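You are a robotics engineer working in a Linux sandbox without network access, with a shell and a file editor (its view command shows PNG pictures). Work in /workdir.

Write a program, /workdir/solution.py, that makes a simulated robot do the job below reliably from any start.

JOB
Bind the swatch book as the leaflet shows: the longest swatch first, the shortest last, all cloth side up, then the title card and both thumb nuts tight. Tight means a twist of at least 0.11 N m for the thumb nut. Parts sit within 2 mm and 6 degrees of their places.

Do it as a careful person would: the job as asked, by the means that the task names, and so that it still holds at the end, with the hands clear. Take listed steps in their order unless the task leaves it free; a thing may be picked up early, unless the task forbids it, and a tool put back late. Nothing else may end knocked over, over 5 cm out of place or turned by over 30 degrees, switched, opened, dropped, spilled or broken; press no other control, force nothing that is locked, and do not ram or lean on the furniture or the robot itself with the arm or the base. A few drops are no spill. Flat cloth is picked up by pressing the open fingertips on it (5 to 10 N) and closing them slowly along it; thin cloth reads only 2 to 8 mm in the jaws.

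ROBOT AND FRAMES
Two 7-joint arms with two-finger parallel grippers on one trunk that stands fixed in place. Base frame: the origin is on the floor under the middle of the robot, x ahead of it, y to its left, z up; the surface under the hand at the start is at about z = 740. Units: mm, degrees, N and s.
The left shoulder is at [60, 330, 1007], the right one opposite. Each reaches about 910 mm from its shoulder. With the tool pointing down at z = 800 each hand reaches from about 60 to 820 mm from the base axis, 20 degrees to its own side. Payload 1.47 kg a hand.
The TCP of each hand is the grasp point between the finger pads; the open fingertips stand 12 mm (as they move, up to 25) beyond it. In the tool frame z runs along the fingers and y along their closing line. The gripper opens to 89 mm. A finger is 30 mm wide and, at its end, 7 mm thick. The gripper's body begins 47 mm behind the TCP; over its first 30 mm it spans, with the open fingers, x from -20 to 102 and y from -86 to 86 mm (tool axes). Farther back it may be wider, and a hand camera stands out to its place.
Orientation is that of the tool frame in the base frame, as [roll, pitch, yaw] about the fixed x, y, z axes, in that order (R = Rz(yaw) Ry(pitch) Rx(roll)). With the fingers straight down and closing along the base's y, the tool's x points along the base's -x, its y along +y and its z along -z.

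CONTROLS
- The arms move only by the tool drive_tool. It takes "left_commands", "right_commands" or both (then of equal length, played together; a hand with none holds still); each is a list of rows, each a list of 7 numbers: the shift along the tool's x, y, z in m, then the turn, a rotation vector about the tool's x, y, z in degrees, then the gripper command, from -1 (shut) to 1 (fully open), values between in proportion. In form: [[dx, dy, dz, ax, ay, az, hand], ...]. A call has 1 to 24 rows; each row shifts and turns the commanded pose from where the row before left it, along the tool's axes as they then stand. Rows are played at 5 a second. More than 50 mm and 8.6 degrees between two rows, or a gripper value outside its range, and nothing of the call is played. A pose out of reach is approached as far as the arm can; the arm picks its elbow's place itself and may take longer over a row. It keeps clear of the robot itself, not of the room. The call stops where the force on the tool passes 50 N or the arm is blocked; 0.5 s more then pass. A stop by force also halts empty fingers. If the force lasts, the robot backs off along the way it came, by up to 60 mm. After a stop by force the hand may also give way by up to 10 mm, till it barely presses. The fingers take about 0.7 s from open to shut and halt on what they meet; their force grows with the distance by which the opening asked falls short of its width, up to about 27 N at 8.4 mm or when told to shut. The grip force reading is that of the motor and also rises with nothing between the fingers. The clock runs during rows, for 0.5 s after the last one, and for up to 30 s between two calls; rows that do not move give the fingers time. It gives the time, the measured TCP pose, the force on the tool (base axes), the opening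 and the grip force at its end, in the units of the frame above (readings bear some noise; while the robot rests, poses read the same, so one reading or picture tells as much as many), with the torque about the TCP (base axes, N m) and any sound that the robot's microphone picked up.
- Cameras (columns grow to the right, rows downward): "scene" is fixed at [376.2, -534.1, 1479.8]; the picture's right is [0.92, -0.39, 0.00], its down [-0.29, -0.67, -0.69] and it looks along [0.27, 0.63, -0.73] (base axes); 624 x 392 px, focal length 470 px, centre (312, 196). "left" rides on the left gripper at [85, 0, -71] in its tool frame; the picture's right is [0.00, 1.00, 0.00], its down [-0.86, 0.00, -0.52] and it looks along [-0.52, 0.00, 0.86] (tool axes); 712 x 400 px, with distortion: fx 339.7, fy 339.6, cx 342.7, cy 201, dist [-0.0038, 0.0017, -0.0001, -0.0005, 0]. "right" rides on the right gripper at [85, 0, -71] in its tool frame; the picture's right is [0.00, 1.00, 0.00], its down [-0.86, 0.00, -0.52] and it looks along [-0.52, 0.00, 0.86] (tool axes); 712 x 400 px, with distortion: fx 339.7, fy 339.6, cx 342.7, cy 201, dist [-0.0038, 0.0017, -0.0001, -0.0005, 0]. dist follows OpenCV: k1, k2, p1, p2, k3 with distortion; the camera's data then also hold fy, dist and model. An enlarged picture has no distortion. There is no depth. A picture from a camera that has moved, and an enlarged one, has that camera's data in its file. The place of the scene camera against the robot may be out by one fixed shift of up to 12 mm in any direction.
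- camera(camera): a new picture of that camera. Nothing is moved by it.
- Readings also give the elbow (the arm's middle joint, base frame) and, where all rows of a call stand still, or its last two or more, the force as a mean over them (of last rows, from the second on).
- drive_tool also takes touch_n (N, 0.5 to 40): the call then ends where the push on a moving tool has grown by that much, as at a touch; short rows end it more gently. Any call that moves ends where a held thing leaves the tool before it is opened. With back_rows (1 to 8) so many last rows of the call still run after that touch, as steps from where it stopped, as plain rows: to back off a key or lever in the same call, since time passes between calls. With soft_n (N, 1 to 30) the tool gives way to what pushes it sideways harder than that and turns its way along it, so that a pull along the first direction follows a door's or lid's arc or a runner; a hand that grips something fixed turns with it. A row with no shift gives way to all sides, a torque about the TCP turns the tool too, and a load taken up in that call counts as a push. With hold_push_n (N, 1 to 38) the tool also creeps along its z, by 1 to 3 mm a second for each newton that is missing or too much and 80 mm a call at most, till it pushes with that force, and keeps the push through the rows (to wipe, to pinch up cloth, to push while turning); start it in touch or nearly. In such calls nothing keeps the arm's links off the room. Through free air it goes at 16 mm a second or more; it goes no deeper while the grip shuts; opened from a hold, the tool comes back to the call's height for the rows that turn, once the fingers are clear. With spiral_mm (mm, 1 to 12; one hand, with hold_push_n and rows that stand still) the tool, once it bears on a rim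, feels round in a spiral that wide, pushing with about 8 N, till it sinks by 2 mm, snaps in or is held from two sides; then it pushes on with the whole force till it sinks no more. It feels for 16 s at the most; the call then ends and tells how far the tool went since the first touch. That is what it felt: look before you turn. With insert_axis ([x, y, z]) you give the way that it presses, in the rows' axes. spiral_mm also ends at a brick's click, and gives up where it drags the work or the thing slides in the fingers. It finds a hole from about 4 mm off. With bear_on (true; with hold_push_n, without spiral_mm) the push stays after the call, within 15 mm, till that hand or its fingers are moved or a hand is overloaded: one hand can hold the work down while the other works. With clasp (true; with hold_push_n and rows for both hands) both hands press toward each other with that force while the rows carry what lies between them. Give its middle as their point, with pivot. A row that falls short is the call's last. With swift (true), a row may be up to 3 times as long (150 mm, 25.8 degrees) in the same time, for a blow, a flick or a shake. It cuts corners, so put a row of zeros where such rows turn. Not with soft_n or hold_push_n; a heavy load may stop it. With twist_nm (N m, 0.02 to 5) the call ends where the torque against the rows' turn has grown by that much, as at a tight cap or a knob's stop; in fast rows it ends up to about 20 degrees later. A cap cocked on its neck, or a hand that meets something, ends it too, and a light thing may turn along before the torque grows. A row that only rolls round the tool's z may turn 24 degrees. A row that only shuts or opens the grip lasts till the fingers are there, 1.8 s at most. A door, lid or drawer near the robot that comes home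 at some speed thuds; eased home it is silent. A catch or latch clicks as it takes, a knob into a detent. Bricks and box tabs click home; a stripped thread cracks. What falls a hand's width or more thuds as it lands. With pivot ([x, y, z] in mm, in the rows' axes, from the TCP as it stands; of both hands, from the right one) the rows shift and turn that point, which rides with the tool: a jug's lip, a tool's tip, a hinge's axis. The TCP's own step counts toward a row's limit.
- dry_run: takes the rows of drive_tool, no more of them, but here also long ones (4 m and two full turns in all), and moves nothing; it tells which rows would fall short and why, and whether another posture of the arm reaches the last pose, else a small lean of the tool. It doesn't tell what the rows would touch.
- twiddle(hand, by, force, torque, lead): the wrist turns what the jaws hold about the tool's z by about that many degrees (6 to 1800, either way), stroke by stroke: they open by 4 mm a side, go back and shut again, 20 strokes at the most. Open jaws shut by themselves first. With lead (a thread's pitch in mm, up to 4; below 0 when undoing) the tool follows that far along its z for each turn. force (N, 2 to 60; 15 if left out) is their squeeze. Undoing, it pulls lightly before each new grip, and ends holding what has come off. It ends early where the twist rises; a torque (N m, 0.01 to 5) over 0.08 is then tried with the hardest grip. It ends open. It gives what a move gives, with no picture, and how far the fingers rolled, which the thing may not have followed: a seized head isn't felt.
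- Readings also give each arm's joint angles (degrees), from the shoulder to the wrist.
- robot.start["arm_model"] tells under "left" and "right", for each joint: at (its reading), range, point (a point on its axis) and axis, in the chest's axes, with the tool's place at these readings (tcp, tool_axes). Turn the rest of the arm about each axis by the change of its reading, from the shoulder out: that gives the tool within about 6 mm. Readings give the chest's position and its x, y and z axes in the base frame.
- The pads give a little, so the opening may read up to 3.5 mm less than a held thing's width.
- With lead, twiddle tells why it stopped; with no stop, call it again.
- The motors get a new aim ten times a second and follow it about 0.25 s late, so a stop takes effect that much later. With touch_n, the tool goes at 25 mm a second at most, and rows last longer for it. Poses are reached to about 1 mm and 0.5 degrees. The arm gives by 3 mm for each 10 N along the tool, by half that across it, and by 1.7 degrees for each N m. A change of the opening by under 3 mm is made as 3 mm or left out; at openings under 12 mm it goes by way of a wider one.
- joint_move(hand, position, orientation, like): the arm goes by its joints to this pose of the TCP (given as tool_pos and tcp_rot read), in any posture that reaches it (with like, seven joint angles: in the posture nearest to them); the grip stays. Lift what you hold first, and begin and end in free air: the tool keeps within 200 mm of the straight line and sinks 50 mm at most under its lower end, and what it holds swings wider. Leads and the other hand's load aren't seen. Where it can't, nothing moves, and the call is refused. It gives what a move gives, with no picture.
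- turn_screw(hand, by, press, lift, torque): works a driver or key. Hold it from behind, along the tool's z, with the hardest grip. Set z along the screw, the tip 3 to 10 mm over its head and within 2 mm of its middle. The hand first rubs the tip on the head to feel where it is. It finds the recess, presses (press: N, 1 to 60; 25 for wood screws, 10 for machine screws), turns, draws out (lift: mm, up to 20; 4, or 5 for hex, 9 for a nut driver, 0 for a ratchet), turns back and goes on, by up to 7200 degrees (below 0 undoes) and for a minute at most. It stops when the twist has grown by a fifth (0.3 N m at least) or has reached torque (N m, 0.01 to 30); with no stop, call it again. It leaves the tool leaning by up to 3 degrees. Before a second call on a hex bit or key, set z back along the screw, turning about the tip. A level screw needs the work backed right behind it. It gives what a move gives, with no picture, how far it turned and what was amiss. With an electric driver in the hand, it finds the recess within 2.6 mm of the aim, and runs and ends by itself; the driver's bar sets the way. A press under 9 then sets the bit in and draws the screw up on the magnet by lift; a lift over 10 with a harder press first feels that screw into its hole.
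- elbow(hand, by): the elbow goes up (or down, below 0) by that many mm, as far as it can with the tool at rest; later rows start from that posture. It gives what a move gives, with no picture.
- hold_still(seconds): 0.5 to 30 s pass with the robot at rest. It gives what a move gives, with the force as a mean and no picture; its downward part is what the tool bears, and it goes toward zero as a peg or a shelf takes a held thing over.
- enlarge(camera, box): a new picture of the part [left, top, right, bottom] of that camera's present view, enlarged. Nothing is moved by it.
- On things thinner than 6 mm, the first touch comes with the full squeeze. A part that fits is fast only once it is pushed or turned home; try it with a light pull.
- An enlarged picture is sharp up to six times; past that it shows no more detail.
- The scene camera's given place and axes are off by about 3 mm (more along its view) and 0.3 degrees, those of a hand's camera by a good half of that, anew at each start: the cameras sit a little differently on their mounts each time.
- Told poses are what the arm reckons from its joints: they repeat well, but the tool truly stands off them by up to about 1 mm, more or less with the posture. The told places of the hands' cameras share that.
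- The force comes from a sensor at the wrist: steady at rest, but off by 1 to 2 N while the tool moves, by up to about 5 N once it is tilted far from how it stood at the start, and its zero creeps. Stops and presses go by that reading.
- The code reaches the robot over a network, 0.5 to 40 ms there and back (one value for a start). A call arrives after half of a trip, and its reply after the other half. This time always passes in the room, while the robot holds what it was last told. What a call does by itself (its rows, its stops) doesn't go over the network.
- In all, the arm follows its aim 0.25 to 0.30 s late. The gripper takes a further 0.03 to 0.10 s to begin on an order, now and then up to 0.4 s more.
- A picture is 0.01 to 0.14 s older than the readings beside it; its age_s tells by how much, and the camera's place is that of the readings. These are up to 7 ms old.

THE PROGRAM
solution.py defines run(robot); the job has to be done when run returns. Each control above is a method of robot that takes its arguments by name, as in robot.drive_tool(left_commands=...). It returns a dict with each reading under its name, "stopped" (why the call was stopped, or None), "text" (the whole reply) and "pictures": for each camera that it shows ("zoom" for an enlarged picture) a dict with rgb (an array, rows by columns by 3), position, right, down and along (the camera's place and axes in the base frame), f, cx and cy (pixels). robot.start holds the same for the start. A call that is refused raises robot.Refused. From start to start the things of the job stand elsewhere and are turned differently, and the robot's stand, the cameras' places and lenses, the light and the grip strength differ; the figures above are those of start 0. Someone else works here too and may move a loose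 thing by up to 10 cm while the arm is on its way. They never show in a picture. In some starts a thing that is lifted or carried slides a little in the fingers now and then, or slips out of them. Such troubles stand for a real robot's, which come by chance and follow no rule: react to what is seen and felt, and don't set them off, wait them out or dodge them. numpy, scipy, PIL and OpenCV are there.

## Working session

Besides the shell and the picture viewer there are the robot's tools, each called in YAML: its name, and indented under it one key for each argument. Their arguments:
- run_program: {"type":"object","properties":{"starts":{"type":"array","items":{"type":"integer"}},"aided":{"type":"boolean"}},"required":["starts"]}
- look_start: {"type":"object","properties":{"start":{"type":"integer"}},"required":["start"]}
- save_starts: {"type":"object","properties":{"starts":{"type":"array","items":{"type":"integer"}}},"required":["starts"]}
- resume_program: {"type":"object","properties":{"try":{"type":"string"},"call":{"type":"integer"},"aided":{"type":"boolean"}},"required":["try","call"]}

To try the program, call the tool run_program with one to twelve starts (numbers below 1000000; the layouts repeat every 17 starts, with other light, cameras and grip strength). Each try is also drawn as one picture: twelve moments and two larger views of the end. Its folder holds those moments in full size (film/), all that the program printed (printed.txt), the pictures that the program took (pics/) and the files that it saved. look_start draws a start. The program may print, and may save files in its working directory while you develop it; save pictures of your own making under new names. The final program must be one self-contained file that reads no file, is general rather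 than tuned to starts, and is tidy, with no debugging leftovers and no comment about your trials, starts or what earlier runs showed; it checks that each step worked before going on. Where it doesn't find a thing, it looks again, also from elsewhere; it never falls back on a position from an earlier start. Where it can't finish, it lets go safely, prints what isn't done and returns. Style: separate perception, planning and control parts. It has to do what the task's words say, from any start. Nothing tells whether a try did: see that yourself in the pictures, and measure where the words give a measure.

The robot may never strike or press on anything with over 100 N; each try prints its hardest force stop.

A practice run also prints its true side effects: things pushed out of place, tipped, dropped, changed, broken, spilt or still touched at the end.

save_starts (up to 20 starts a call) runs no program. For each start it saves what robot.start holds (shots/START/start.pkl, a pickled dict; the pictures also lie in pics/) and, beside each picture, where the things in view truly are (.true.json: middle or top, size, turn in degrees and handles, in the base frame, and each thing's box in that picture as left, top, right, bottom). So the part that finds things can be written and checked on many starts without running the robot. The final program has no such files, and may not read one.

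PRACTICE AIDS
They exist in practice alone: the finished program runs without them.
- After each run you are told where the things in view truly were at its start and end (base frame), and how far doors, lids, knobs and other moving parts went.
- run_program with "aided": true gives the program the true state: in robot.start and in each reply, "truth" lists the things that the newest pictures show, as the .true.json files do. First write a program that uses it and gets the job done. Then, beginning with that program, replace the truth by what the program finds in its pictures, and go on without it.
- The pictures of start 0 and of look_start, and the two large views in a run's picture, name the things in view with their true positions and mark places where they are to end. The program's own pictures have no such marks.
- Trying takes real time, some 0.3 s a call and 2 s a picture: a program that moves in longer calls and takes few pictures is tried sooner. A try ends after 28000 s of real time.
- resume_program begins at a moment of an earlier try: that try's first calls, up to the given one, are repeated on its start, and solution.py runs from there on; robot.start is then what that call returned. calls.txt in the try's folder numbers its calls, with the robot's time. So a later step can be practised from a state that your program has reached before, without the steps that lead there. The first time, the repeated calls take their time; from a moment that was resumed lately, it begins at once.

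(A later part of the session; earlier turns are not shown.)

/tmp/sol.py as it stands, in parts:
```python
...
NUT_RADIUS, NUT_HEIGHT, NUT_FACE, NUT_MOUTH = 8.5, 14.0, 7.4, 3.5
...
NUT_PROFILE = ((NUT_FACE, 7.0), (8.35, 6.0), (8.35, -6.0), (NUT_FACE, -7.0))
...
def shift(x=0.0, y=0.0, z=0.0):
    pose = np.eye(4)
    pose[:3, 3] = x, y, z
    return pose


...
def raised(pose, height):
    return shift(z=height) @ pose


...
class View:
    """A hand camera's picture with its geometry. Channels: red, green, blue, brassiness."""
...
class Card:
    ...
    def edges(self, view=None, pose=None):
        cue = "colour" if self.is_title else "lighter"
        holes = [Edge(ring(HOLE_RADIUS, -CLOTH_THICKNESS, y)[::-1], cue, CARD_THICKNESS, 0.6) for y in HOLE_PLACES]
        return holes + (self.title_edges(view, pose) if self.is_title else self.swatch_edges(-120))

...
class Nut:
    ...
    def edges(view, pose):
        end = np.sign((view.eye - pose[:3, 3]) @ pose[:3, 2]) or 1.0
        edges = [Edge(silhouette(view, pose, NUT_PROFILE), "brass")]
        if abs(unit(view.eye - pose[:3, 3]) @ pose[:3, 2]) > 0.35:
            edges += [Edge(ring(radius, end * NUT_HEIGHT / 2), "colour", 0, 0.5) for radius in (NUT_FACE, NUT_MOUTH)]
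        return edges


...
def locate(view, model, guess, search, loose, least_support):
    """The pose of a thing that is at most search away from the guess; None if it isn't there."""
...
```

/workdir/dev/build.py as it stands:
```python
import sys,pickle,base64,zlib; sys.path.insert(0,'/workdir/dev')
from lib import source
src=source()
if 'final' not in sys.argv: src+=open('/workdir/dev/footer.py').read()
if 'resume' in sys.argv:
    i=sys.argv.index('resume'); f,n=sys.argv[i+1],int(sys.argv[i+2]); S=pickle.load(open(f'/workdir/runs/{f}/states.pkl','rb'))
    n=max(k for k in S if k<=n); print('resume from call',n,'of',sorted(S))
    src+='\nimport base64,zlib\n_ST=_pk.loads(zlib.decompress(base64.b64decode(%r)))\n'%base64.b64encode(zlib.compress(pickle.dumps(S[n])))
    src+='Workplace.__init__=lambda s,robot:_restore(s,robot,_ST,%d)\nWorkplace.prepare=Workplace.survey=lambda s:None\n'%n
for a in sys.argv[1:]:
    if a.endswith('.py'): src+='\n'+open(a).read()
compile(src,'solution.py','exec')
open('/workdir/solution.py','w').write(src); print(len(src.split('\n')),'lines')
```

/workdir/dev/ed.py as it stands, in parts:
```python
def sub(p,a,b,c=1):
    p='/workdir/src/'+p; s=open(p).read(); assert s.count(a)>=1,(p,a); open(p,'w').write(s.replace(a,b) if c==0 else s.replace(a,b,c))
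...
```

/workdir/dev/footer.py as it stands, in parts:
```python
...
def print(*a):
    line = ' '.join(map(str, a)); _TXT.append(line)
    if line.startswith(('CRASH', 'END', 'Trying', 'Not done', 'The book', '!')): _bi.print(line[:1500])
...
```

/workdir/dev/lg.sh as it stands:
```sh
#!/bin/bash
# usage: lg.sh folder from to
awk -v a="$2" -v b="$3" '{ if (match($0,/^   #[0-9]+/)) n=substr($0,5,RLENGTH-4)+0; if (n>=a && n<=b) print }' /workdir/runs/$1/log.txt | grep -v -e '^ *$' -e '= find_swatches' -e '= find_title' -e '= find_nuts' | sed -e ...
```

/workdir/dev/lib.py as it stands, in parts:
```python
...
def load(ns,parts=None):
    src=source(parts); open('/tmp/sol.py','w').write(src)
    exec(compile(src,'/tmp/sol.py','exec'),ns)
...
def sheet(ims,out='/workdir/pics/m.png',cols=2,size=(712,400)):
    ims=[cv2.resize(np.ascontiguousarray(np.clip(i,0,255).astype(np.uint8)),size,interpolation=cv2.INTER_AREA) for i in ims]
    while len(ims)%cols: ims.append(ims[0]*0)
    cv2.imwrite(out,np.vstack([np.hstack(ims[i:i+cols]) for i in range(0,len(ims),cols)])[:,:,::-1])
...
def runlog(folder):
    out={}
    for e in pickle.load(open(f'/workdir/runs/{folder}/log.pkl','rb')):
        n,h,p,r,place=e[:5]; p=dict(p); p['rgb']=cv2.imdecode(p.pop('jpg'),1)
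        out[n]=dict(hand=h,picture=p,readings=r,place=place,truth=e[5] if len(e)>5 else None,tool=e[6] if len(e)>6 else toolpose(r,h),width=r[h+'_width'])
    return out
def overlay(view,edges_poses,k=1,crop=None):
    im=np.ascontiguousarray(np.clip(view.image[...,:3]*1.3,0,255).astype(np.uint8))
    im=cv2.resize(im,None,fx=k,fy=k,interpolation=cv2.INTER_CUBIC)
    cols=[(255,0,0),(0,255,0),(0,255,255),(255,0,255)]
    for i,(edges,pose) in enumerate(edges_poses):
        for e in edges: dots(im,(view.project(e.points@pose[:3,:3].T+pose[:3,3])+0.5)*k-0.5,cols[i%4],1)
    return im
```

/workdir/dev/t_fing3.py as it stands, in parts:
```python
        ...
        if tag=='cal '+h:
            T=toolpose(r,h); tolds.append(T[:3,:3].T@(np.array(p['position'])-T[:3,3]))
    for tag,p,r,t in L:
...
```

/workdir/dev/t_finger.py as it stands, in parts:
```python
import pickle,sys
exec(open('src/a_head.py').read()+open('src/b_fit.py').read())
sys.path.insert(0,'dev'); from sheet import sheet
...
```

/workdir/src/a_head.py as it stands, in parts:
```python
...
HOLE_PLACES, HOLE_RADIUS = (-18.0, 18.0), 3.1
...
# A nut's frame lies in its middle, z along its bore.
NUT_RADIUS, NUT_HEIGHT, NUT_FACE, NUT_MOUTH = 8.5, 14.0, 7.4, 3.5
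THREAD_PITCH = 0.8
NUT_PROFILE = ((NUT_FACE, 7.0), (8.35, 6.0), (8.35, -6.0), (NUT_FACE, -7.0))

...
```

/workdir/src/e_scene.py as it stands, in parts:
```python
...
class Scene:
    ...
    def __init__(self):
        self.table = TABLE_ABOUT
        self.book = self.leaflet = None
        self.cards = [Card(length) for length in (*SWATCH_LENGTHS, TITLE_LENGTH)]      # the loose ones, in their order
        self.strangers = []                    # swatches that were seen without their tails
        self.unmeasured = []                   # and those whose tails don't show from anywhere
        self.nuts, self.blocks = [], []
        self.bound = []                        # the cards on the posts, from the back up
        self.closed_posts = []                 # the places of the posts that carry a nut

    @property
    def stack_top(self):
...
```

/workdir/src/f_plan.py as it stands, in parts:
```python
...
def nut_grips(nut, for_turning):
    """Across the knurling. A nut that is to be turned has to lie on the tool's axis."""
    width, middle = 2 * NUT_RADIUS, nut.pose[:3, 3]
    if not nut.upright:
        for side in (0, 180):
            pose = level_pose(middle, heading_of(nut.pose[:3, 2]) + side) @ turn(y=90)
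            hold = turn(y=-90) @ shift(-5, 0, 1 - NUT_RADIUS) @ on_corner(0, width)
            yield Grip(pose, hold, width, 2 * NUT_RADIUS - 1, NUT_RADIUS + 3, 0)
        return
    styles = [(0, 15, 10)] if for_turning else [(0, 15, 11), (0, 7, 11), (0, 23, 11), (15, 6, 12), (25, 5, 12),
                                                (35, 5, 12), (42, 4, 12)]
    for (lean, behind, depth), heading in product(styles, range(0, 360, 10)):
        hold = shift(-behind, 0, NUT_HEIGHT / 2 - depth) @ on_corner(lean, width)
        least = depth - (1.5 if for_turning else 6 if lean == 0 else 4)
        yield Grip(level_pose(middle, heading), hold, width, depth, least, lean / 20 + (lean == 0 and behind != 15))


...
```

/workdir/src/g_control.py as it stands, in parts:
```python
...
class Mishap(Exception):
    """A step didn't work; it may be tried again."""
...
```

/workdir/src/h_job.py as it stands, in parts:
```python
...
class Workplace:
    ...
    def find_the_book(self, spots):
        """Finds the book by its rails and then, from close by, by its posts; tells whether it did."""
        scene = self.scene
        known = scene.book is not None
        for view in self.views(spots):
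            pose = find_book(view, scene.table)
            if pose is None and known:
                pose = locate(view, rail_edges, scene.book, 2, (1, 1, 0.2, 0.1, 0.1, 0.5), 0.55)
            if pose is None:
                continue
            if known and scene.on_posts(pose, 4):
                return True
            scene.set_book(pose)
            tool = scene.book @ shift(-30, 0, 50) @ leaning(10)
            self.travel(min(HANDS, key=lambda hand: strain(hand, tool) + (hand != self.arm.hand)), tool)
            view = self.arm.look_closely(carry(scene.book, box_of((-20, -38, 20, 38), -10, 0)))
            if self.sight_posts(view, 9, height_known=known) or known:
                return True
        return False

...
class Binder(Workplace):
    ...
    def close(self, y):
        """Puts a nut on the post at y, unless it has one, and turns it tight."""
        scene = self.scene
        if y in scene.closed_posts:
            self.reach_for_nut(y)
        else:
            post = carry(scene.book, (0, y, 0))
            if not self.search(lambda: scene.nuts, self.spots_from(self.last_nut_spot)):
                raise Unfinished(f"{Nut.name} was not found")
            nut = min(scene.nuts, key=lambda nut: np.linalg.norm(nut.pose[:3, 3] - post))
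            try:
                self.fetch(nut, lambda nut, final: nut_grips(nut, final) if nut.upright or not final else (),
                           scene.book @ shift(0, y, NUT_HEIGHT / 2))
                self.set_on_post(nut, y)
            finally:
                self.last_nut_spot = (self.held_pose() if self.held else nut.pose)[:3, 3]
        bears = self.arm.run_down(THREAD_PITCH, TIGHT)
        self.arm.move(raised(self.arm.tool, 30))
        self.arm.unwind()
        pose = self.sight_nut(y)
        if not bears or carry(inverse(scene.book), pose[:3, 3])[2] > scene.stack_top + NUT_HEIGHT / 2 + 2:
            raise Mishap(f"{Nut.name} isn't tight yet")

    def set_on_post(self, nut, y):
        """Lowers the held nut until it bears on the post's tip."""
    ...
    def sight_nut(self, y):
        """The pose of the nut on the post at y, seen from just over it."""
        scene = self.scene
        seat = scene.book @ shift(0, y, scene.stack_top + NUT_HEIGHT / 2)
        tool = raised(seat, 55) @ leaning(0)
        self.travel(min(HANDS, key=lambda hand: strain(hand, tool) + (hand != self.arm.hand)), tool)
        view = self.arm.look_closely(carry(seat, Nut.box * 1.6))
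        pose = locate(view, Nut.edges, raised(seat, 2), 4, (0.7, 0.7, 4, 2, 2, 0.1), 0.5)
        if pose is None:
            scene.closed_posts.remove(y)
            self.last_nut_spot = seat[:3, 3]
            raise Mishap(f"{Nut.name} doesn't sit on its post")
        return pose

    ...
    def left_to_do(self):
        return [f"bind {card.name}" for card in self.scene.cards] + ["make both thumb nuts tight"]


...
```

```bash
cd /workdir && sed -n 318,350p src/h_job.py; cat dev/ed.py; ls runs; dev/lg.sh 018_start4 195 260 | head -120
```

```text
        arm, lookout = self.arm, self.arm.tool
        tools = [seat @ shift(-2) @ on_corner(lean, 0) for lean in (10, 20, 30, 40)]
        tool = min(tools, key=lambda tool: strain(arm.hand, tool))
        over_tips = raised(tool, self.scene.book[2, 3] - seat[2, 3] + 8)
        arm.set_jaws(0)
        arm.move(raised(over_tips, 10), over_tips)
        arm.feel(raised(tool, -5), 2 * TOUCH)
        arm.move(over_tips, lookout)

    def square(self, card, seat):
        """Shuts the jaws once on the sides of a card that lies askew on the posts."""
        arm, lookout, relief = self.arm, self.arm.tool, self.relief(card)
        grips = card_grips(replace(card, pose=seat), CARD_THICKNESS + 1, True)
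        grip = choose_grip(grips, None, relief, arm.hand, [arm.hand])
        if grip:
            arm.opening = grip.opening
            arm.move(raised(grip.tool, 30))
            arm.settle(raised(grip.tool, 8), np.zeros(3), 0.5)
            arm.feel(grip.tool, TOUCH)
            arm.set_jaws(0)
            arm.set_jaws(grip.opening)
            arm.move(raised(grip.tool, 30), lookout)

    def thread(self, card):
        """Lowers the held card over both posts; tells whether they came through its holes."""
        scene, arm, grip = self.scene, self.arm, self.grip
        self.travel(arm.hand, scene.book @ shift(-28, 0, 12) @ grip.hold)
        view = arm.look_closely(carry(scene.book, box_of((-70, -36, 10, 36), -6, 12)))
        pose = locate(view, card.edges, self.held_pose(), 8, IN_JAWS, 0.5)
        if pose is None or not self.still_held():
            raise Mishap(f"{card.name} doesn't show in the jaws")
        if not self.sight_posts(view, 5):
            raise Mishap("the posts don't show")
def sub(p,a,b,c=1):
    p='/workdir/src/'+p; s=open(p).read(); assert s.count(a)>=1,(p,a); open(p,'w').write(s.replace(a,b) if c==0 else s.replace(a,b,c))
def between(p,a,b,new):
    p='/workdir/src/'+p; s=open(p).read(); i=s.index(a); j=s.index(b,i) if b else len(s); open(p,'w').write(s[:i]+new+s[j:])
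002_start1
003_start0
004_start0
005_start0
006_start0
007_start0
008_start1
008_start11
008_start2
008_start7
009_start0
010_start0
011_start0
012_start0
013_start0
013_start3
014_start0
014_start3
015_start0
016_start0
016_start4
017_start0
017_start4
018_start4
   #195 left 6 t388.9 [663.9, 168.3, 843.9] [179.3, -0.6, -26.0] F [-0.1, 0.1, 0.6] w 25.9  
> sight_nut -18.00
   #196 left 5 t390.5 [664.0, 166.3, 843.9] [-179.9, 0.0, -0.3] F [-0.4, 0.2, -0.2] w 88.8  
   #197 enlarge {'camera': 'left', 'box': [272, 180, 413, 259]}
  = locate <663.92 166.57 791.64|0.0 0.0 -0.0> 4 [0.70, 0.70, 4, 2, 2, 0.10] 0.50 -> <664.87 167.15 791.24|-0.6 0.3 -0.0> (0.2s)
    support 0.83
  = sight_nut  -> <664.87 167.15 791.24|-0.6 0.3 -0.0> (0.2s)
STATE 197
> close 18.00
> search . .
  = search  -> True (0.0s)
   #198 left 15 t394.6 [329.9, 500.4, 999.3] [-180.0, -0.1, -0.4] F [-0.5, -0.2, 0.6] w 88.8  
   #199 right 13 t397.8 [666.6, -291.8, 823.5] [179.9, 0.0, 0.1] F [0.4, 0.3, 0.1] w 88.8  
   #200 camera {'camera': 'right'}
> confirm Nut(<666.73 -293.08 747.12|0.0 0.0 0.0>) .
  = locate_nut 9 -> <666.91 -293.80 747.42|0.1 -0.2 0.0> (0.0s)
> pick_up Nut(<666.91 -293.80 747.42|-0.0 0.0 0.0>) Grip(right tool<666.91 -293.80 768.57|180.0 0.0 0.0> d11.0 o31 c1.2 goal<553.64 -165.34 756.12|0.0 0.0 -0.0>)
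   #201 right 3 t399.5 [666.5, -294.0, 782.5] [179.9, 0.0, 0.1] F [0.4, 0.2, 0.2] w 30.7  
   #202 right {'touch_n': 6.0} t401.5 [666.9, -294.3, 768.3] [179.9, 0.0, 0.1] F [0.4, 0.3, 0.3] w 30.7  
   #203 right 2 t402.6 [666.9, -294.3, 768.3] [179.9, 0.0, 0.1] F [0.3, 0.3, 0.3] w 15.7  
> put_down <553.64 -165.34 756.12|0.0 0.0 -0.0>
   #204 right 8 t404.9 [554.1, -164.6, 787.8] [-179.8, 0.1, 0.0] F [0.6, 0.2, 0.0] w 15.7  
   #205 right {'touch_n': 3.0} t406.8 [553.9, -165.5, 777.2] [-179.8, 0.2, 0.0] F [0.5, 0.4, 0.4] w 15.7 STOP row 6 (right hand): the force on the tool changed by as much as was asked
> let_go 
   #206 right 2 t407.9 [553.9, -165.5, 777.2] [-179.8, 0.2, 0.0] F [0.5, 0.4, 0.1] w 30.7  
   #207 right 2 t408.9 [554.1, -165.7, 817.5] [-179.8, 0.1, 0.0] F [0.5, 0.4, 0.1] w 30.7  
   #208 right 14 t412.3 [329.4, -499.7, 999.3] [179.9, 0.0, 0.1] F [0.4, 0.4, 0.0] w 88.8  
   #209 left 21 t417.3 [554.3, -165.5, 832.8] [179.9, -0.1, 0.1] F [-0.3, 0.0, 0.8] w 88.8  
   #210 camera {'camera': 'left'}
> confirm Nut(<553.64 -165.34 756.12|0.0 0.0 0.0>) .
  = locate_nut 9 -> <553.99 -164.88 756.59|-0.0 -0.1 0.0> (0.0s)
> pick_up Nut(<553.99 -164.88 756.59|0.0 0.0 0.0>) Grip(left tool<553.99 -164.88 778.73|180.0 0.0 -40.0> d10.0 o31 c1.9 goal<663.95 202.57 797.64|0.0 0.0 -0.0>)
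   #211 left 7 t419.4 [554.1, -164.1, 834.3] [180.0, 0.3, -40.2] F [-0.4, -0.2, 0.6] w 88.8  
   #212 left 3 t420.8 [554.1, -165.2, 791.4] [-179.9, -0.2, -39.9] F [-0.3, 0.0, 0.5] w 30.7  
   #213 left {'touch_n': 6.0} t422.7 [553.7, -165.1, 778.7] [-179.9, -0.2, -39.9] F [-0.6, 0.2, 0.5] w 30.7  
   #214 left 2 t423.9 [553.7, -165.2, 778.6] [-179.9, -0.2, -39.9] F [-0.3, 0.1, 0.6] w 16.0  
> set_on_post Nut(<553.99 -164.88 756.59|0.0 0.0 0.0>) 18.00
   #215 left 14 t427.3 [640.4, 202.8, 828.8] [-179.9, 0.3, -0.3] F [-0.5, -0.1, 0.6] w 15.7  
   #216 enlarge {'camera': 'left', 'box': [221, 168, 467, 307]}
  = locate <640.28 202.84 806.79|0.1 0.3 -0.3> 5 [2, 0.30, 2, 0.50, 6, 0.10] 0.40 -> <641.17 202.76 806.19|0.2 1.2 -0.3> (0.2s)
    support 0.79
  = locate <663.93 184.57 790.64|0.0 0.0 -0.0> 4 [3, 3, 0.01, 0.01, 0.01, 0.01] 0.50 -> <663.21 184.70 790.64|0.0 0.0 -0.0> (0.0s)
    support 0.95
   #217 left 3 t428.8 [662.2, 203.1, 823.0] [179.8, -0.1, 0.2] F [-0.6, 0.0, 0.8] w 15.7  
   #218 left {'touch_n': 3.0} t431.1 [663.1, 202.9, 818.0] [179.8, -0.1, 0.2] F [-0.1, -0.1, 1.1] w 15.7 STOP row 9 (left hand): the force on the tool changed by as much as was asked
   #219 twiddle left {'hand': 'left', 'by': 1800, 'lead': 0.8, 'torque': 0.15} t491.5 [663.4, 202.0, 815.7] [-179.9, 0.8, 169.9] F [-0.4, -0.4, 0.7] w 24.8  ['fingers rolled: 1090.0', 'strokes: 7']
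   #220 twiddle left {'hand': 'left', 'by': 1800, 'lead': 0.8, 'torque': 0.15} t567.8 [663.3, 203.5, 812.5] [-179.1, 0.4, -140.4] F [-0.3, -0.2, 0.5] w 25.3 the twist at the wrist rose to the torque asked for [
   #221 left 2 t568.8 [663.6, 203.4, 843.0] [-179.0, 0.4, -140.4] F [-0.5, 0.0, 0.3] w 25.3  
   #222 left 6 t570.7 [663.2, 203.8, 842.7] [179.9, -1.0, -23.5] F [-0.7, 0.0, 0.3] w 25.3  
> sight_nut 18.00
   #223 left 4 t572.1 [663.4, 202.5, 844.4] [179.9, 0.2, -0.2] F [-0.4, -0.2, 0.5] w 88.8  
   #224 enlarge {'camera': 'left', 'box': [272, 179, 413, 258]}
  = locate <663.22 202.70 791.64|0.0 0.0 -0.0> 4 [0.70, 0.70, 4, 2, 2, 0.10] 0.50 -> <665.09 202.83 792.03|-0.2 0.3 -0.0> (0.2s)
    support 0.89
  = sight_nut  -> <665.09 202.83 792.03|-0.2 0.3 -0.0> (0.3s)
Trying again: a thumb nut isn't tight yet.
> recover 
   #225 left 6 t574.2 [569.8, 184.3, 954.1] [179.9, -20.2, 0.2] F [-0.4, -0.2, 0.5] w 88.8  
   #226 camera {'camera': 'left'}
  = locate <666.01 184.65 790.62|0.0 0.0 0.0> 5 [5, 5, 0.20, 0.10, 0.10, 3] 0.75 -> <665.57 184.66 790.47|-0.0 -0.1 0.0> (0.0s)
    support 0.94
  = find_book 740.12 -> <665.57 184.66 790.47|-0.0 -0.1 0.0> (0.3s)
> close 18.00
> reach_for_nut 18.00
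> sight_nut 18.00
   #227 left 7 t576.6 [662.9, 203.4, 844.3] [-180.0, 0.2, -0.1] F [-0.3, -0.1, 0.3] w 88.8  
   #228 enlarge {'camera': 'left', 'box': [275, 179, 415, 257]}
  = locate <663.22 202.70 791.64|0.0 0.0 -0.0> 4 [0.70, 0.70, 4, 2, 2, 0.10] 0.50 -> <664.95 202.79 791.96|-0.1 0.5 -0.0> (0.1s)
    support 0.92
  = sight_nut  -> <664.95 202.79 791.96|-0.1 0.5 -0.0> (0.2s)
   #229 left 2 t577.7 [665.9, 202.8, 829.2] [-179.8, -0.4, 0.0] F [-0.6, 0.2, 0.3] w 25.6  
   #230 left 2 t578.7 [664.0, 202.4, 828.0] [-180.0, 0.3, 0.0] F [-0.8, 0.1, 0.5] w 25.6  
   #231 left 2 t579.6 [665.6, 202.8, 828.0] [179.8, -0.1, -0.1] F [-0.7, -0.1, 0.3] w 25.6  
   #232 left 2 t580.6 [664.6, 203.4, 828.2] [179.8, -0.1, 0.0] F [-0.5, -0.3, 0.5] w 25.6  
   #233 left 2 t581.6 [665.3, 202.7, 827.8] [-179.5, 0.1, 0.0] F [-0.4, 0.0, 0.6] w 25.6  
   #234 left {'touch_n': 6.0} t583.5 [664.7, 202.1, 814.1] [179.8, -0.1, 0.0] F [-0.5, 0.1, 0.4] w 25.6  
   #235 twiddle left {'hand': 'left', 'by': 1800, 'lead': 0.8, 'torque': 0.15} t594.5 [664.7, 202.0, 814.0] [179.9, -0.1, -9.0] F [-0.2, -0.1, 0.5] w 25.3 the twist at the wrist rose to the torque asked for ['f
   #236 left 2 t595.4 [664.4, 202.6, 844.2] [179.9, -0.1, -9.0] F [-0.2, -0.1, 0.4] w 25.3  
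   #237 left 1 t596.2 [664.3, 201.9, 844.2] [179.9, -0.1, -13.8] F [-0.4, 0.0, 0.5] w 25.3  
> sight_nut 18.00
   #238 left 3 t597.4 [663.9, 202.9, 844.0] [179.8, -0.1, 0.0] F [-0.3, -0.2, 0.5] w 88.8  
   #239 enlarge {'camera': 'left', 'box': [273, 181, 413, 260]}
  = locate <663.22 202.70 791.64|0.0 0.0 -0.0> 4 [0.70, 0.70, 4, 2, 2, 0.10] 0.50 -> <665.01 202.41 791.87|-0.2 0.2 -0.0> (0.1s)
    support 0.94
  = sight_nut  -> <665.01 202.41 791.87|-0.2 0.2 -0.0> (0.2s)
Trying again: a thumb nut isn't tight yet.
> recover 
   #240 left 6 t599.6 [569.9, 183.8, 955.1] [-179.7, -19.8, 0.0] F [-0.1, -0.4, 0.5] w 88.8  
   #241 camera {'camera': 'left'}
  = locate <665.99 185.66 790.62|0.0 0.0 0.0> 5 [5, 5, 0.20, 0.10, 0.10, 3] 0.75 -> <665.68 184.26 790.48|-0.0 -0.1 -0.0> (0.0s)
    support 0.94
  = find_book 740.12 -> <665.68 184.26 790.48|-0.0 -0.1 -0.0> (0.3s)
> close 18.00
> reach_for_nut 18.00
> sight_nut 18.00
   #242 left 7 t602.0 [663.5, 203.0, 844.8] [179.9, 0.1, 0.0] F [-0.4, -0.2, 0.5] w 88.8  
   #243 enlarge {'camera': 'left', 'box': [274, 179, 414, 258]}
  = locate <663.22 202.70 791.64|0.0 0.0 -0.0> 4 [0.70, 0.70, 4, 2, 2, 0.10] 0.50 -> <664.70 202.11 791.38|-0.1 0.3 -0.0> (0.2s)
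    support 0.90
  = sight_nut  -> <664.70 202.11 791.38|-0.1 0.3 -0.0> (0.3s)
   #244 left 2 t603.7 [664.6, 201.7, 827.1] [-179.9, -0.5, 0.0] F [-0.4, -0.3, 0.8] w 25.9  
   #245 left {'touch_n': 6.0} t605.7 [665.2, 202.4, 813.9] [179.9, 0.2, 0.0] F [-0.7, -0.2, 0.5] w 25.9  
   #246 twiddle left {'hand': 'left', 'by': 1800, 'lead': 0.8, 'torque': 0.15} t617.0 [665.1, 202.0, 813.8] [-180.0, 0.2, -12.4] F [-0.4, -0.3, 0.4] w 25.9 the twist at the wrist rose to the torque asked for ['
   #247 left 2 t618.0 [665.2, 201.9, 844.0] [-180.0, 0.2, -12.4] F [-0.3, -0.4, 0.4] w 25.9  
   #248 left 1 t618.7 [665.3, 202.1, 844.1] [180.0, 0.2, -14.1] F [-0.6, -0.3, 0.5] w 25.9  
> sight_nut 18.00
   #249 left 3 t619.9 [663.3, 202.4, 844.3] [180.0, 0.2, -0.3] F [-0.3, -0.2, 0.2] w 88.8  
   #250 enlarge {'camera': 'left', 'box': [272, 179, 413, 258]}
  = locate <663.22 202.70 791.64|0.0 0.0 -0.0> 4 [0.70, 0.70, 4, 2, 2, 0.10] 0.50 -> <665.05 202.26 791.84|-0.2 0.3 -0.0> (0.1s)
    support 0.97
  = sight_nut  -> <665.05 202.26 791.84|-0.2 0.3 -0.0> (0.2s)
Trying again: a thumb nut isn't tight yet.
> recover 
   #251 left 6 t621.9 [568.5, 184.1, 954.9] [-179.8, -20.2, 0.1] F [-0.1, -0.6, 0.2] w 88.8  
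   #252 camera {'camera': 'left'}
  = locate <666.67 183.93 790.62|0.0 0.0 0.0> 5 [5, 5, 0.20, 0.10, 0.10, 3] 0.75 -> <665.46 184.57 790.72|-0.0 -0.1 -0.0> (0.0s)
    support 0.94
  = find_book 740.12 -> <665.46 184.57 790.72|-0.0 -0.1 -0.0> (0.3s)
> close 18.00
> reach_for_nut 18.00
```

```bash
cd /workdir && cat > /tmp/t.py <<'E'
import sys; sys.path.insert(0,'/workdir/dev')
from lib import *
load(globals(),'abcdef')
L=runlog('018_start4')
ims=[]
for n,seat in ((224,(663.22,202.70,789.64)),(197,(663.92,166.57,789.64))):
    e=L[n]; v=View(e['picture'],e['tool'],e['place'],e['width'])
    seat=shift(*seat)
    p=locate(v,Nut.edges,raised(seat,2),4,(0.7,0.7,4,2,2,0.1),0.5)
    print(p[:3,3], e['picture']['rgb'].shape, v.eye, e['picture']['position'])
    ims.append(overlay(v,[(Nut.edges(v,seat),seat),(Nut.edges(v,p),p)]))
    ims.append(np.clip(v.image[...,:3]*1.3,0,255))
sheet(ims)
E
python /tmp/t.py; grep -i -A30 "truly\|true" runs/018_start4/printed.txt | head -20; ls runs/018_start4
```

```text
[665.08 202.83 792.03] (398, 712, 3) [749.16 202.76 915.44] [748.5 201.8 914.5]
[665.1  167.18 791.55] (398, 712, 3) [749.52 166.16 915.25] [749.1 165.4 914.1]
calls.txt
film
film.png
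log.pkl
log.txt
pics
printed.txt
solution.py
states.pkl
```

View /workdir/pics/m.png

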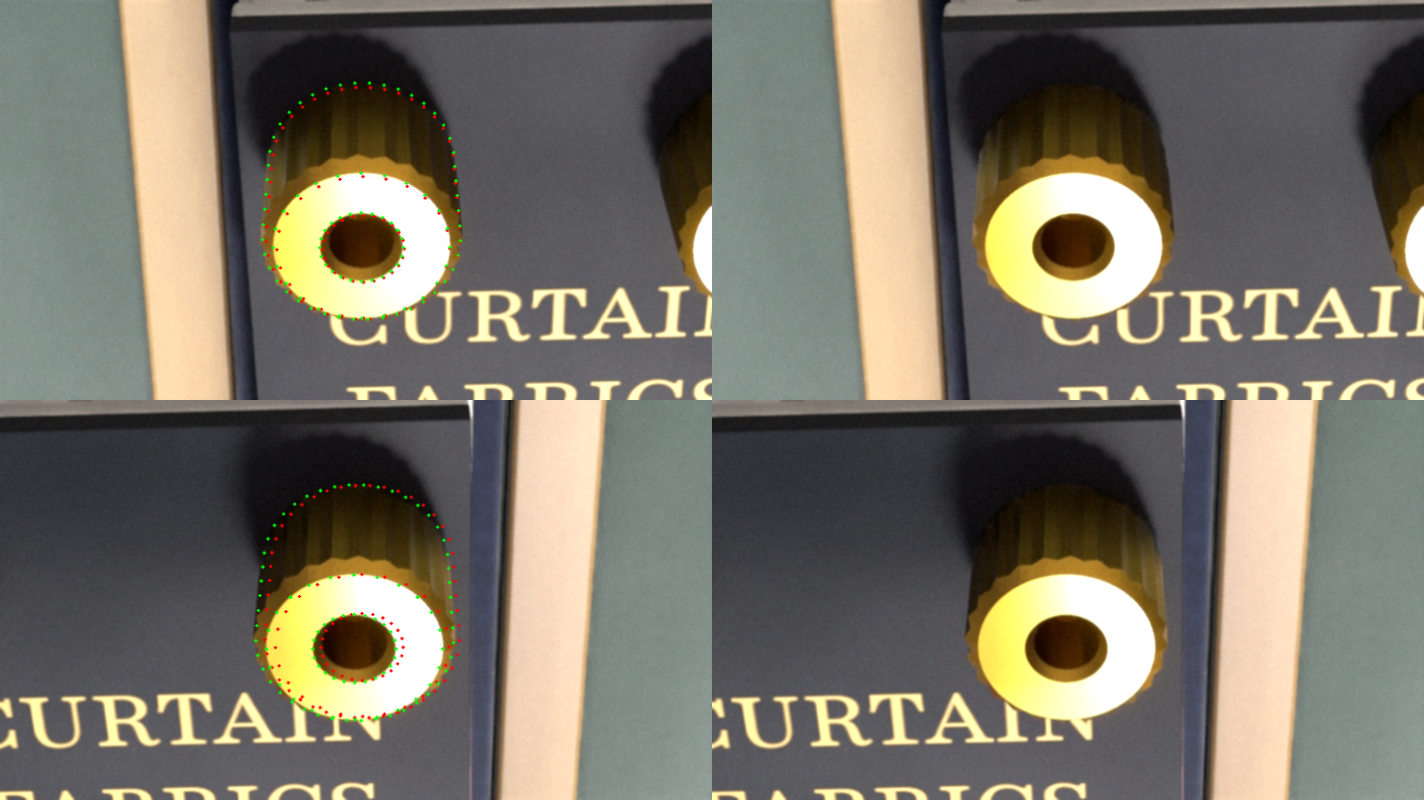

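```bash
cd /workdir && cat > /tmp/t.py <<'E'
import sys; sys.path.insert(0,'/workdir/dev')
from lib import *
load(globals(),'abcdef')
L=runlog('018_start4')
for face,r,mouth in ((7.4,8.35,3.5),(7.5,8.5,3.5),(7.55,8.5,3.6)):
  NUT_FACE=face; NUT_MOUTH=mouth; NUT_PROFILE=((face,7),(r,6),(r,-6),(face,-7))
  for n,seat in ((224,(663.22,202.70,789.64)),(228,(663.22,202.70,789.64)),(239,(663.22,202.70,789.64)),(243,(663.22,202.70,789.64)),(197,(663.92,166.57,789.64))):
    e=L[n]; v=View(e['picture'],e['tool'],e['place'],e['width'])
    seat=shift(*seat)
    p=locate(v,Nut.edges,raised(seat,2),4,(0.7,0.7,4,2,2,0.1),0.5)
    q=locate(v,Nut.edges,raised(seat,2),4,(0.02,0.7,4,2,2,0.1),0.5)
    print(face,r,n,p[:3,3]-seat[:3,3],q[:3,3]-seat[:3,3])
E
python /tmp/t.py; cat runs/018_start4/printed.txt | tail -30
```

```text
7.4 8.35 224 [1.86 0.13 2.39] [ 0.    0.01 -0.08]
7.4 8.35 228 [1.73 0.09 2.32] [ 0.06 -0.06  0.03]
7.4 8.35 239 [ 1.8  -0.28  2.25] [ 0.06 -0.41 -0.02]
7.4 8.35 243 [ 2.04 -0.6   2.5 ] [ 0.06 -0.78 -0.07]
7.4 8.35 197 [1.18 0.61 1.91] [-0.06  0.5   0.32]
7.5 8.5 224 [0.46 0.15 0.41] [ 0.06  0.16 -0.15]
7.5 8.5 228 [0.62 0.1  0.72] [ 0.06  0.07 -0.06]
7.5 8.5 239 [ 0.55 -0.29  0.48] [ 0.06 -0.31 -0.18]
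7.5 8.5 243 [ 0.4 -0.6  0.2] [ 0.   -0.61 -0.32]
7.5 8.5 197 [0.8  0.63 1.32] [0.06 0.65 0.32]
7.55 8.5 224 [0.95 0.14 1.05] [ 0.06  0.13 -0.2 ]
7.55 8.5 228 [0.84 0.1  1.01] [ 0.06  0.05 -0.09]
7.55 8.5 239 [ 0.66 -0.27  0.59] [ 0.06 -0.31 -0.25]
7.55 8.5 243 [ 1.11 -0.61  1.14] [ 0.   -0.61 -0.4 ]
7.55 8.5 197 [0.27 0.64 0.57] [0.06 0.66 0.27]
Trying again: a thumb nut isn't tight yet.
Trying again: a thumb nut isn't tight yet.
Trying again: a thumb nut isn't tight yet.
Trying again: a thumb nut isn't tight yet.
Trying again: a thumb nut isn't tight yet.
Trying again: a thumb nut isn't tight yet.
The book is bound and both nuts are tight.
END 319 calls
```

```bash
cd /workdir && python - <<'E'
import sys; sys.path.insert(0,'dev')
from ed import *
sub('a_head.py','NUT_FACE, NUT_MOUTH = 8.5, 14.0, 7.4, 3.5','NUT_FACE, NUT_MOUTH = 8.5, 14.0, 7.5, 3.5')
sub('a_head.py','((NUT_FACE, 7.0), (8.35, 6.0), (8.35, -6.0), (NUT_FACE, -7.0))','((NUT_FACE, 7.0), (NUT_RADIUS, 6.0), (NUT_RADIUS, -6.0), (NUT_FACE, -7.0))')
sub('h_job.py','raised(seat, 2), 4, (0.7, 0.7, 4, 2, 2, 0.1), 0.5)','raised(seat, 2), 4, (0.05, 0.7, 4, 2, 2, 0.1), 0.5)')
sub('h_job.py','''        """The pose of the nut on the post at y, seen from just over it."""''','''        """The pose of the nut on the post at y: it lies where the line of sight passes the post."""''')
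sub('h_job.py','''            raise Mishap(f"{Nut.name} isn't tight yet")
''','''            raise Mishap(f"{Nut.name} isn't tight yet")
        scene.tight_posts.add(y)
''')
sub('h_job.py','''        scene = self.scene
        if y in scene.closed_posts:
''','''        scene = self.scene
        scene.tight_posts.discard(y)
        if y in scene.closed_posts:
''')
sub('e_scene.py','''        self.closed_posts = []                 # the places of the posts that carry a nut
''','''        self.closed_posts = []                 # the places of the posts that carry a nut
        self.tight_posts = set()
''')
sub('h_job.py','''        return [f"bind {card.name}" for card in self.scene.cards] + ["make both thumb nuts tight"]''',
'''        loose = [side for side, y in zip(("right", "left"), HOLE_PLACES) if y not in self.scene.tight_posts]
        return [f"bind {card.name}" for card in self.scene.cards] + [f"make the {side} nut tight" for side in loose]''')
sub('f_plan.py','''    styles = [(0, 15, 10)] if for_turning''','''    styles = [(0, 15, 10)] if for_turning''')
E
python dev/build.py
```

```text
1807 lines
```

run_program:
  starts: [0,7]

```text
start 0: the program ran to its end; ended at 764 s after 339 calls; force stops 0; side effects: none; picture: runs/019_start0/film.png
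truly, at the start (base frame, mm): red swatch middle [634.0, -68.0, 758.0], turned -88.0 degrees; green swatch middle [642.0, 426.0, 758.0], turned -91.0 degrees; cream swatch middle [640.0, 244.0, 758.0], turned -89.0 degrees; blue swatch middle [628.0, -247.0, 758.0], turned -88.0 degrees; yellow swatch middle [626.0, 25.0, 758.0], turned -91.0 degrees; purple swatch middle [624.0, 514.0, 758.0], turned -89.0 degrees; teal swatch middle [622.0, -157.0, 758.0], turned -88.0 degrees; orange swatch middle [575.0, 335.0, 758.0], turned -91.0 degrees; pink swatch middle [713.0, 334.0, 758.0], turned -89.0 degrees; title card middle [762.0, 24.0, 758.0], turned -90.0 degrees; thumb nut middle [750.0, -123.0, 756.0], turned -96.0 degrees; thumb nut middle [765.0, -22.0, 756.0], turned 91.0 degrees; book back middle [628.0, 134.0, 770.0], turned -90.0 degrees; swatch work board middle [659.0, 134.0, 748.0], turned -90.0 degrees
truly, at the end (base frame, mm): red swatch middle [629.0, 135.0, 754.0], turned -90.0 degrees; green swatch middle [637.0, 135.0, 757.0], turned -90.0 degrees; cream swatch middle [644.0, 135.0, 760.0], turned -90.0 degrees; blue swatch middle [652.0, 134.0, 763.0], turned -89.0 degrees; yellow swatch middle [660.0, 135.0, 766.0], turned -90.0 degrees; purple swatch middle [668.0, 135.0, 769.0], turned -90.0 degrees; teal swatch middle [676.0, 135.0, 772.0], turned -90.0 degrees; orange swatch middle [685.0, 135.0, 775.0], turned -89.0 degrees; pink swatch middle [692.0, 136.0, 778.0], turned -90.0 degrees; title card middle [702.0, 135.0, 781.0], turned -89.0 degrees; thumb nut middle [714.0, 117.0, 790.0], turned -119.0 degrees; thumb nut middle [714.0, 153.0, 790.0], turned -174.0 degrees
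Trying again: the left hand was stopped: stopped in row 8 (left hand): the held thing left the tool; the commanded pose is now the measured one.
Trying again: the left hand was stopped: stopped in row 7 (left hand): the held thing left the tool; the commanded pose is now the measured one.
Trying again: the left hand was stopped: stopped in row 8 (left hand): the held thing left the tool; the commanded pose is now the measured one.
The book is bound and both nuts are tight.
END 339 calls

start 7: the program ran to its end; ended at 641 s after 252 calls; force stops 0; side effects: none; picture: runs/019_start7/film.png
truly, at the start (base frame, mm): red swatch middle [634.0, -18.0, 758.0], turned -88.0 degrees; green swatch middle [642.0, 476.0, 758.0], turned -91.0 degrees; cream swatch middle [640.0, 294.0, 758.0], turned -89.0 degrees; blue swatch middle [628.0, -197.0, 758.0], turned -88.0 degrees; yellow swatch middle [626.0, 75.0, 758.0], turned -91.0 degrees; purple swatch middle [624.0, 564.0, 758.0], turned -89.0 degrees; teal swatch middle [622.0, -107.0, 758.0], turned -88.0 degrees; orange swatch middle [575.0, 385.0, 758.0], turned -91.0 degrees; pink swatch middle [713.0, 384.0, 758.0], turned -89.0 degrees; title card middle [762.0, 74.0, 758.0], turned -90.0 degrees; thumb nut middle [480.0, 20.0, 748.0], turned 96.0 degrees; thumb nut middle [769.0, -86.0, 756.0], turned 36.0 degrees; book back middle [628.0, 184.0, 770.0], turned -90.0 degrees; swatch work board middle [659.0, 184.0, 748.0], turned -90.0 degrees
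truly, at the end (base frame, mm): red swatch middle [629.0, 184.0, 754.0], turned -90.0 degrees; green swatch middle [636.0, 185.0, 757.0], turned -90.0 degrees; teal swatch middle [677.0, 184.0, 772.0], turned -90.0 degrees; pink swatch middle [693.0, 185.0, 778.0], turned -90.0 degrees; title card middle [701.0, 185.0, 781.0], turned -90.0 degrees; thumb nut middle [713.0, 202.0, 790.0], turned -63.0 degrees; thumb nut middle [713.0, 166.0, 790.0], turned -10.0 degrees
The book is bound and both nuts are tight.
END 252 calls
```

View /workdir/runs/019_start0/film.png

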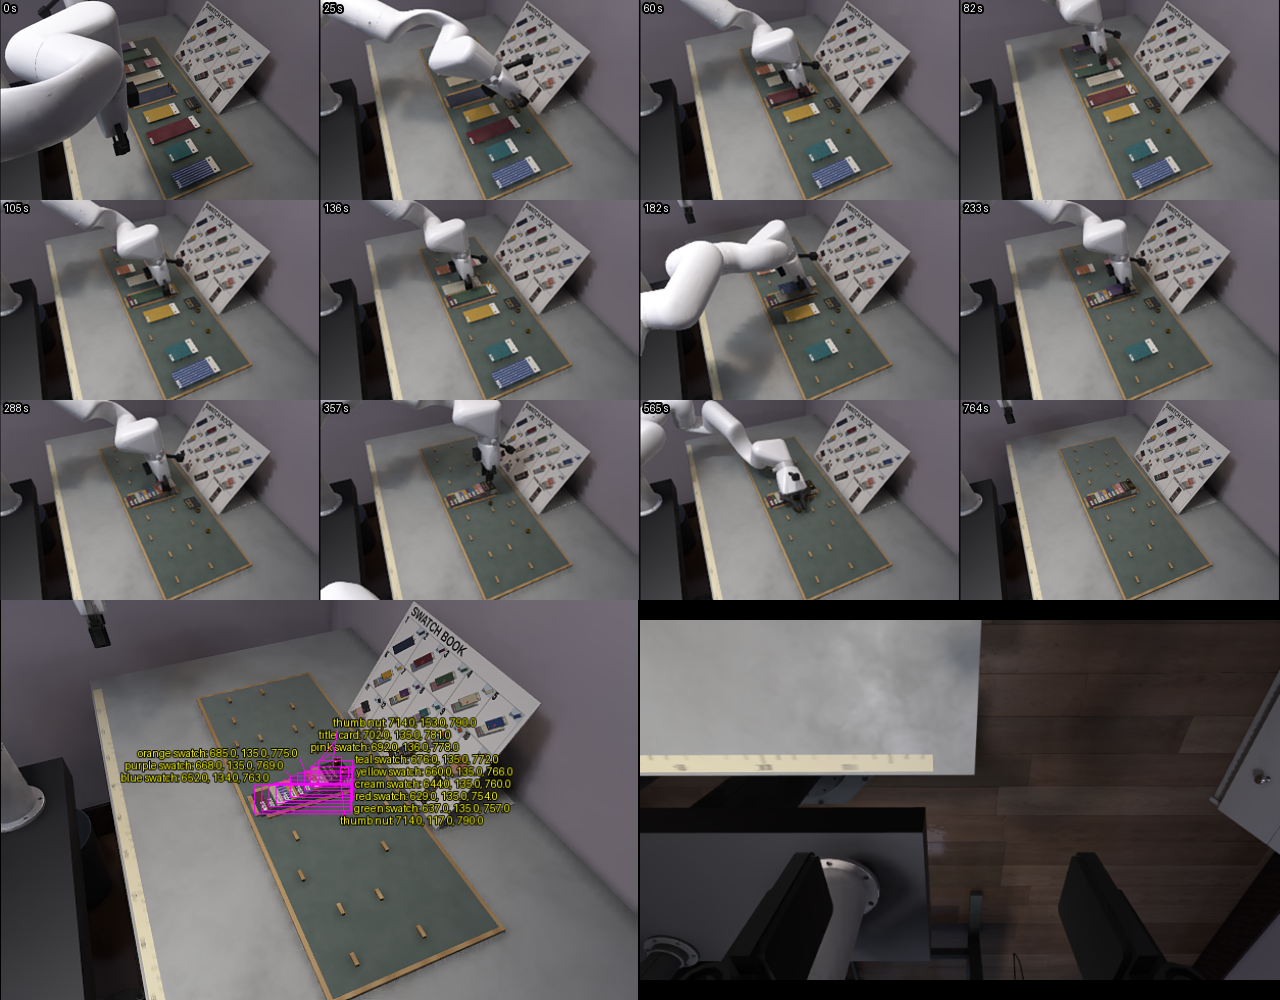

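```bash
cd /workdir && grep -n -e '^Trying' -e '^> \(square\|press_home\|drag\|put_down\)' runs/019_start0/log.txt runs/019_start7/log.txt | cut -c1-200; grep -h -o -i -e "sound[^']*" -e "heard[^']*" -e "thud[^']*" -e "crack[^']*" runs/019_start*/log.txt | sort | uniq -c
```

```text
runs/019_start0/log.txt:130:Trying again: the left hand was stopped: stopped in row 8 (left hand): the held thing left the tool; the commanded pose is now the measured one.
runs/019_start0/log.txt:184:> square Card(182 <713.76 133.98 765.90|-0.1 -0.0 -0.0>) <713.81 135.22 758.30|0.0 0.0 0.1>
runs/019_start0/log.txt:213:Trying again: the left hand was stopped: stopped in row 7 (left hand): the held thing left the tool; the commanded pose is now the measured one.
runs/019_start0/log.txt:243:> put_down <709.42 244.63 759.80|0.0 0.0 0.5>
runs/019_start0/log.txt:566:> press_home <714.42 133.22 782.30|0.0 0.0 -0.1>
runs/019_start0/log.txt:587:> put_down <643.97 -41.60 755.80|0.0 0.0 -45.1>
runs/019_start0/log.txt:605:Trying again: the left hand was stopped: stopped in row 8 (left hand): the held thing left the tool; the commanded pose is now the measured one.
runs/019_start0/log.txt:628:> put_down <643.97 -41.60 755.80|0.0 0.0 -0.1>
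runs/019_start0/log.txt:682:> put_down <624.45 34.55 758.80|0.0 28.0 -90.1>
runs/019_start0/log.txt:699:> put_down <624.45 34.55 758.80|0.0 28.0 -90.1>
runs/019_start7/log.txt:438:> press_home <713.76 184.10 782.49|0.0 0.0 -0.0>
runs/019_start7/log.txt:461:> put_down <663.62 -15.87 755.99|0.0 0.0 -0.0>
runs/019_start7/log.txt:515:> put_down <463.75 34.28 749.99|0.0 28.0 60.0>
```

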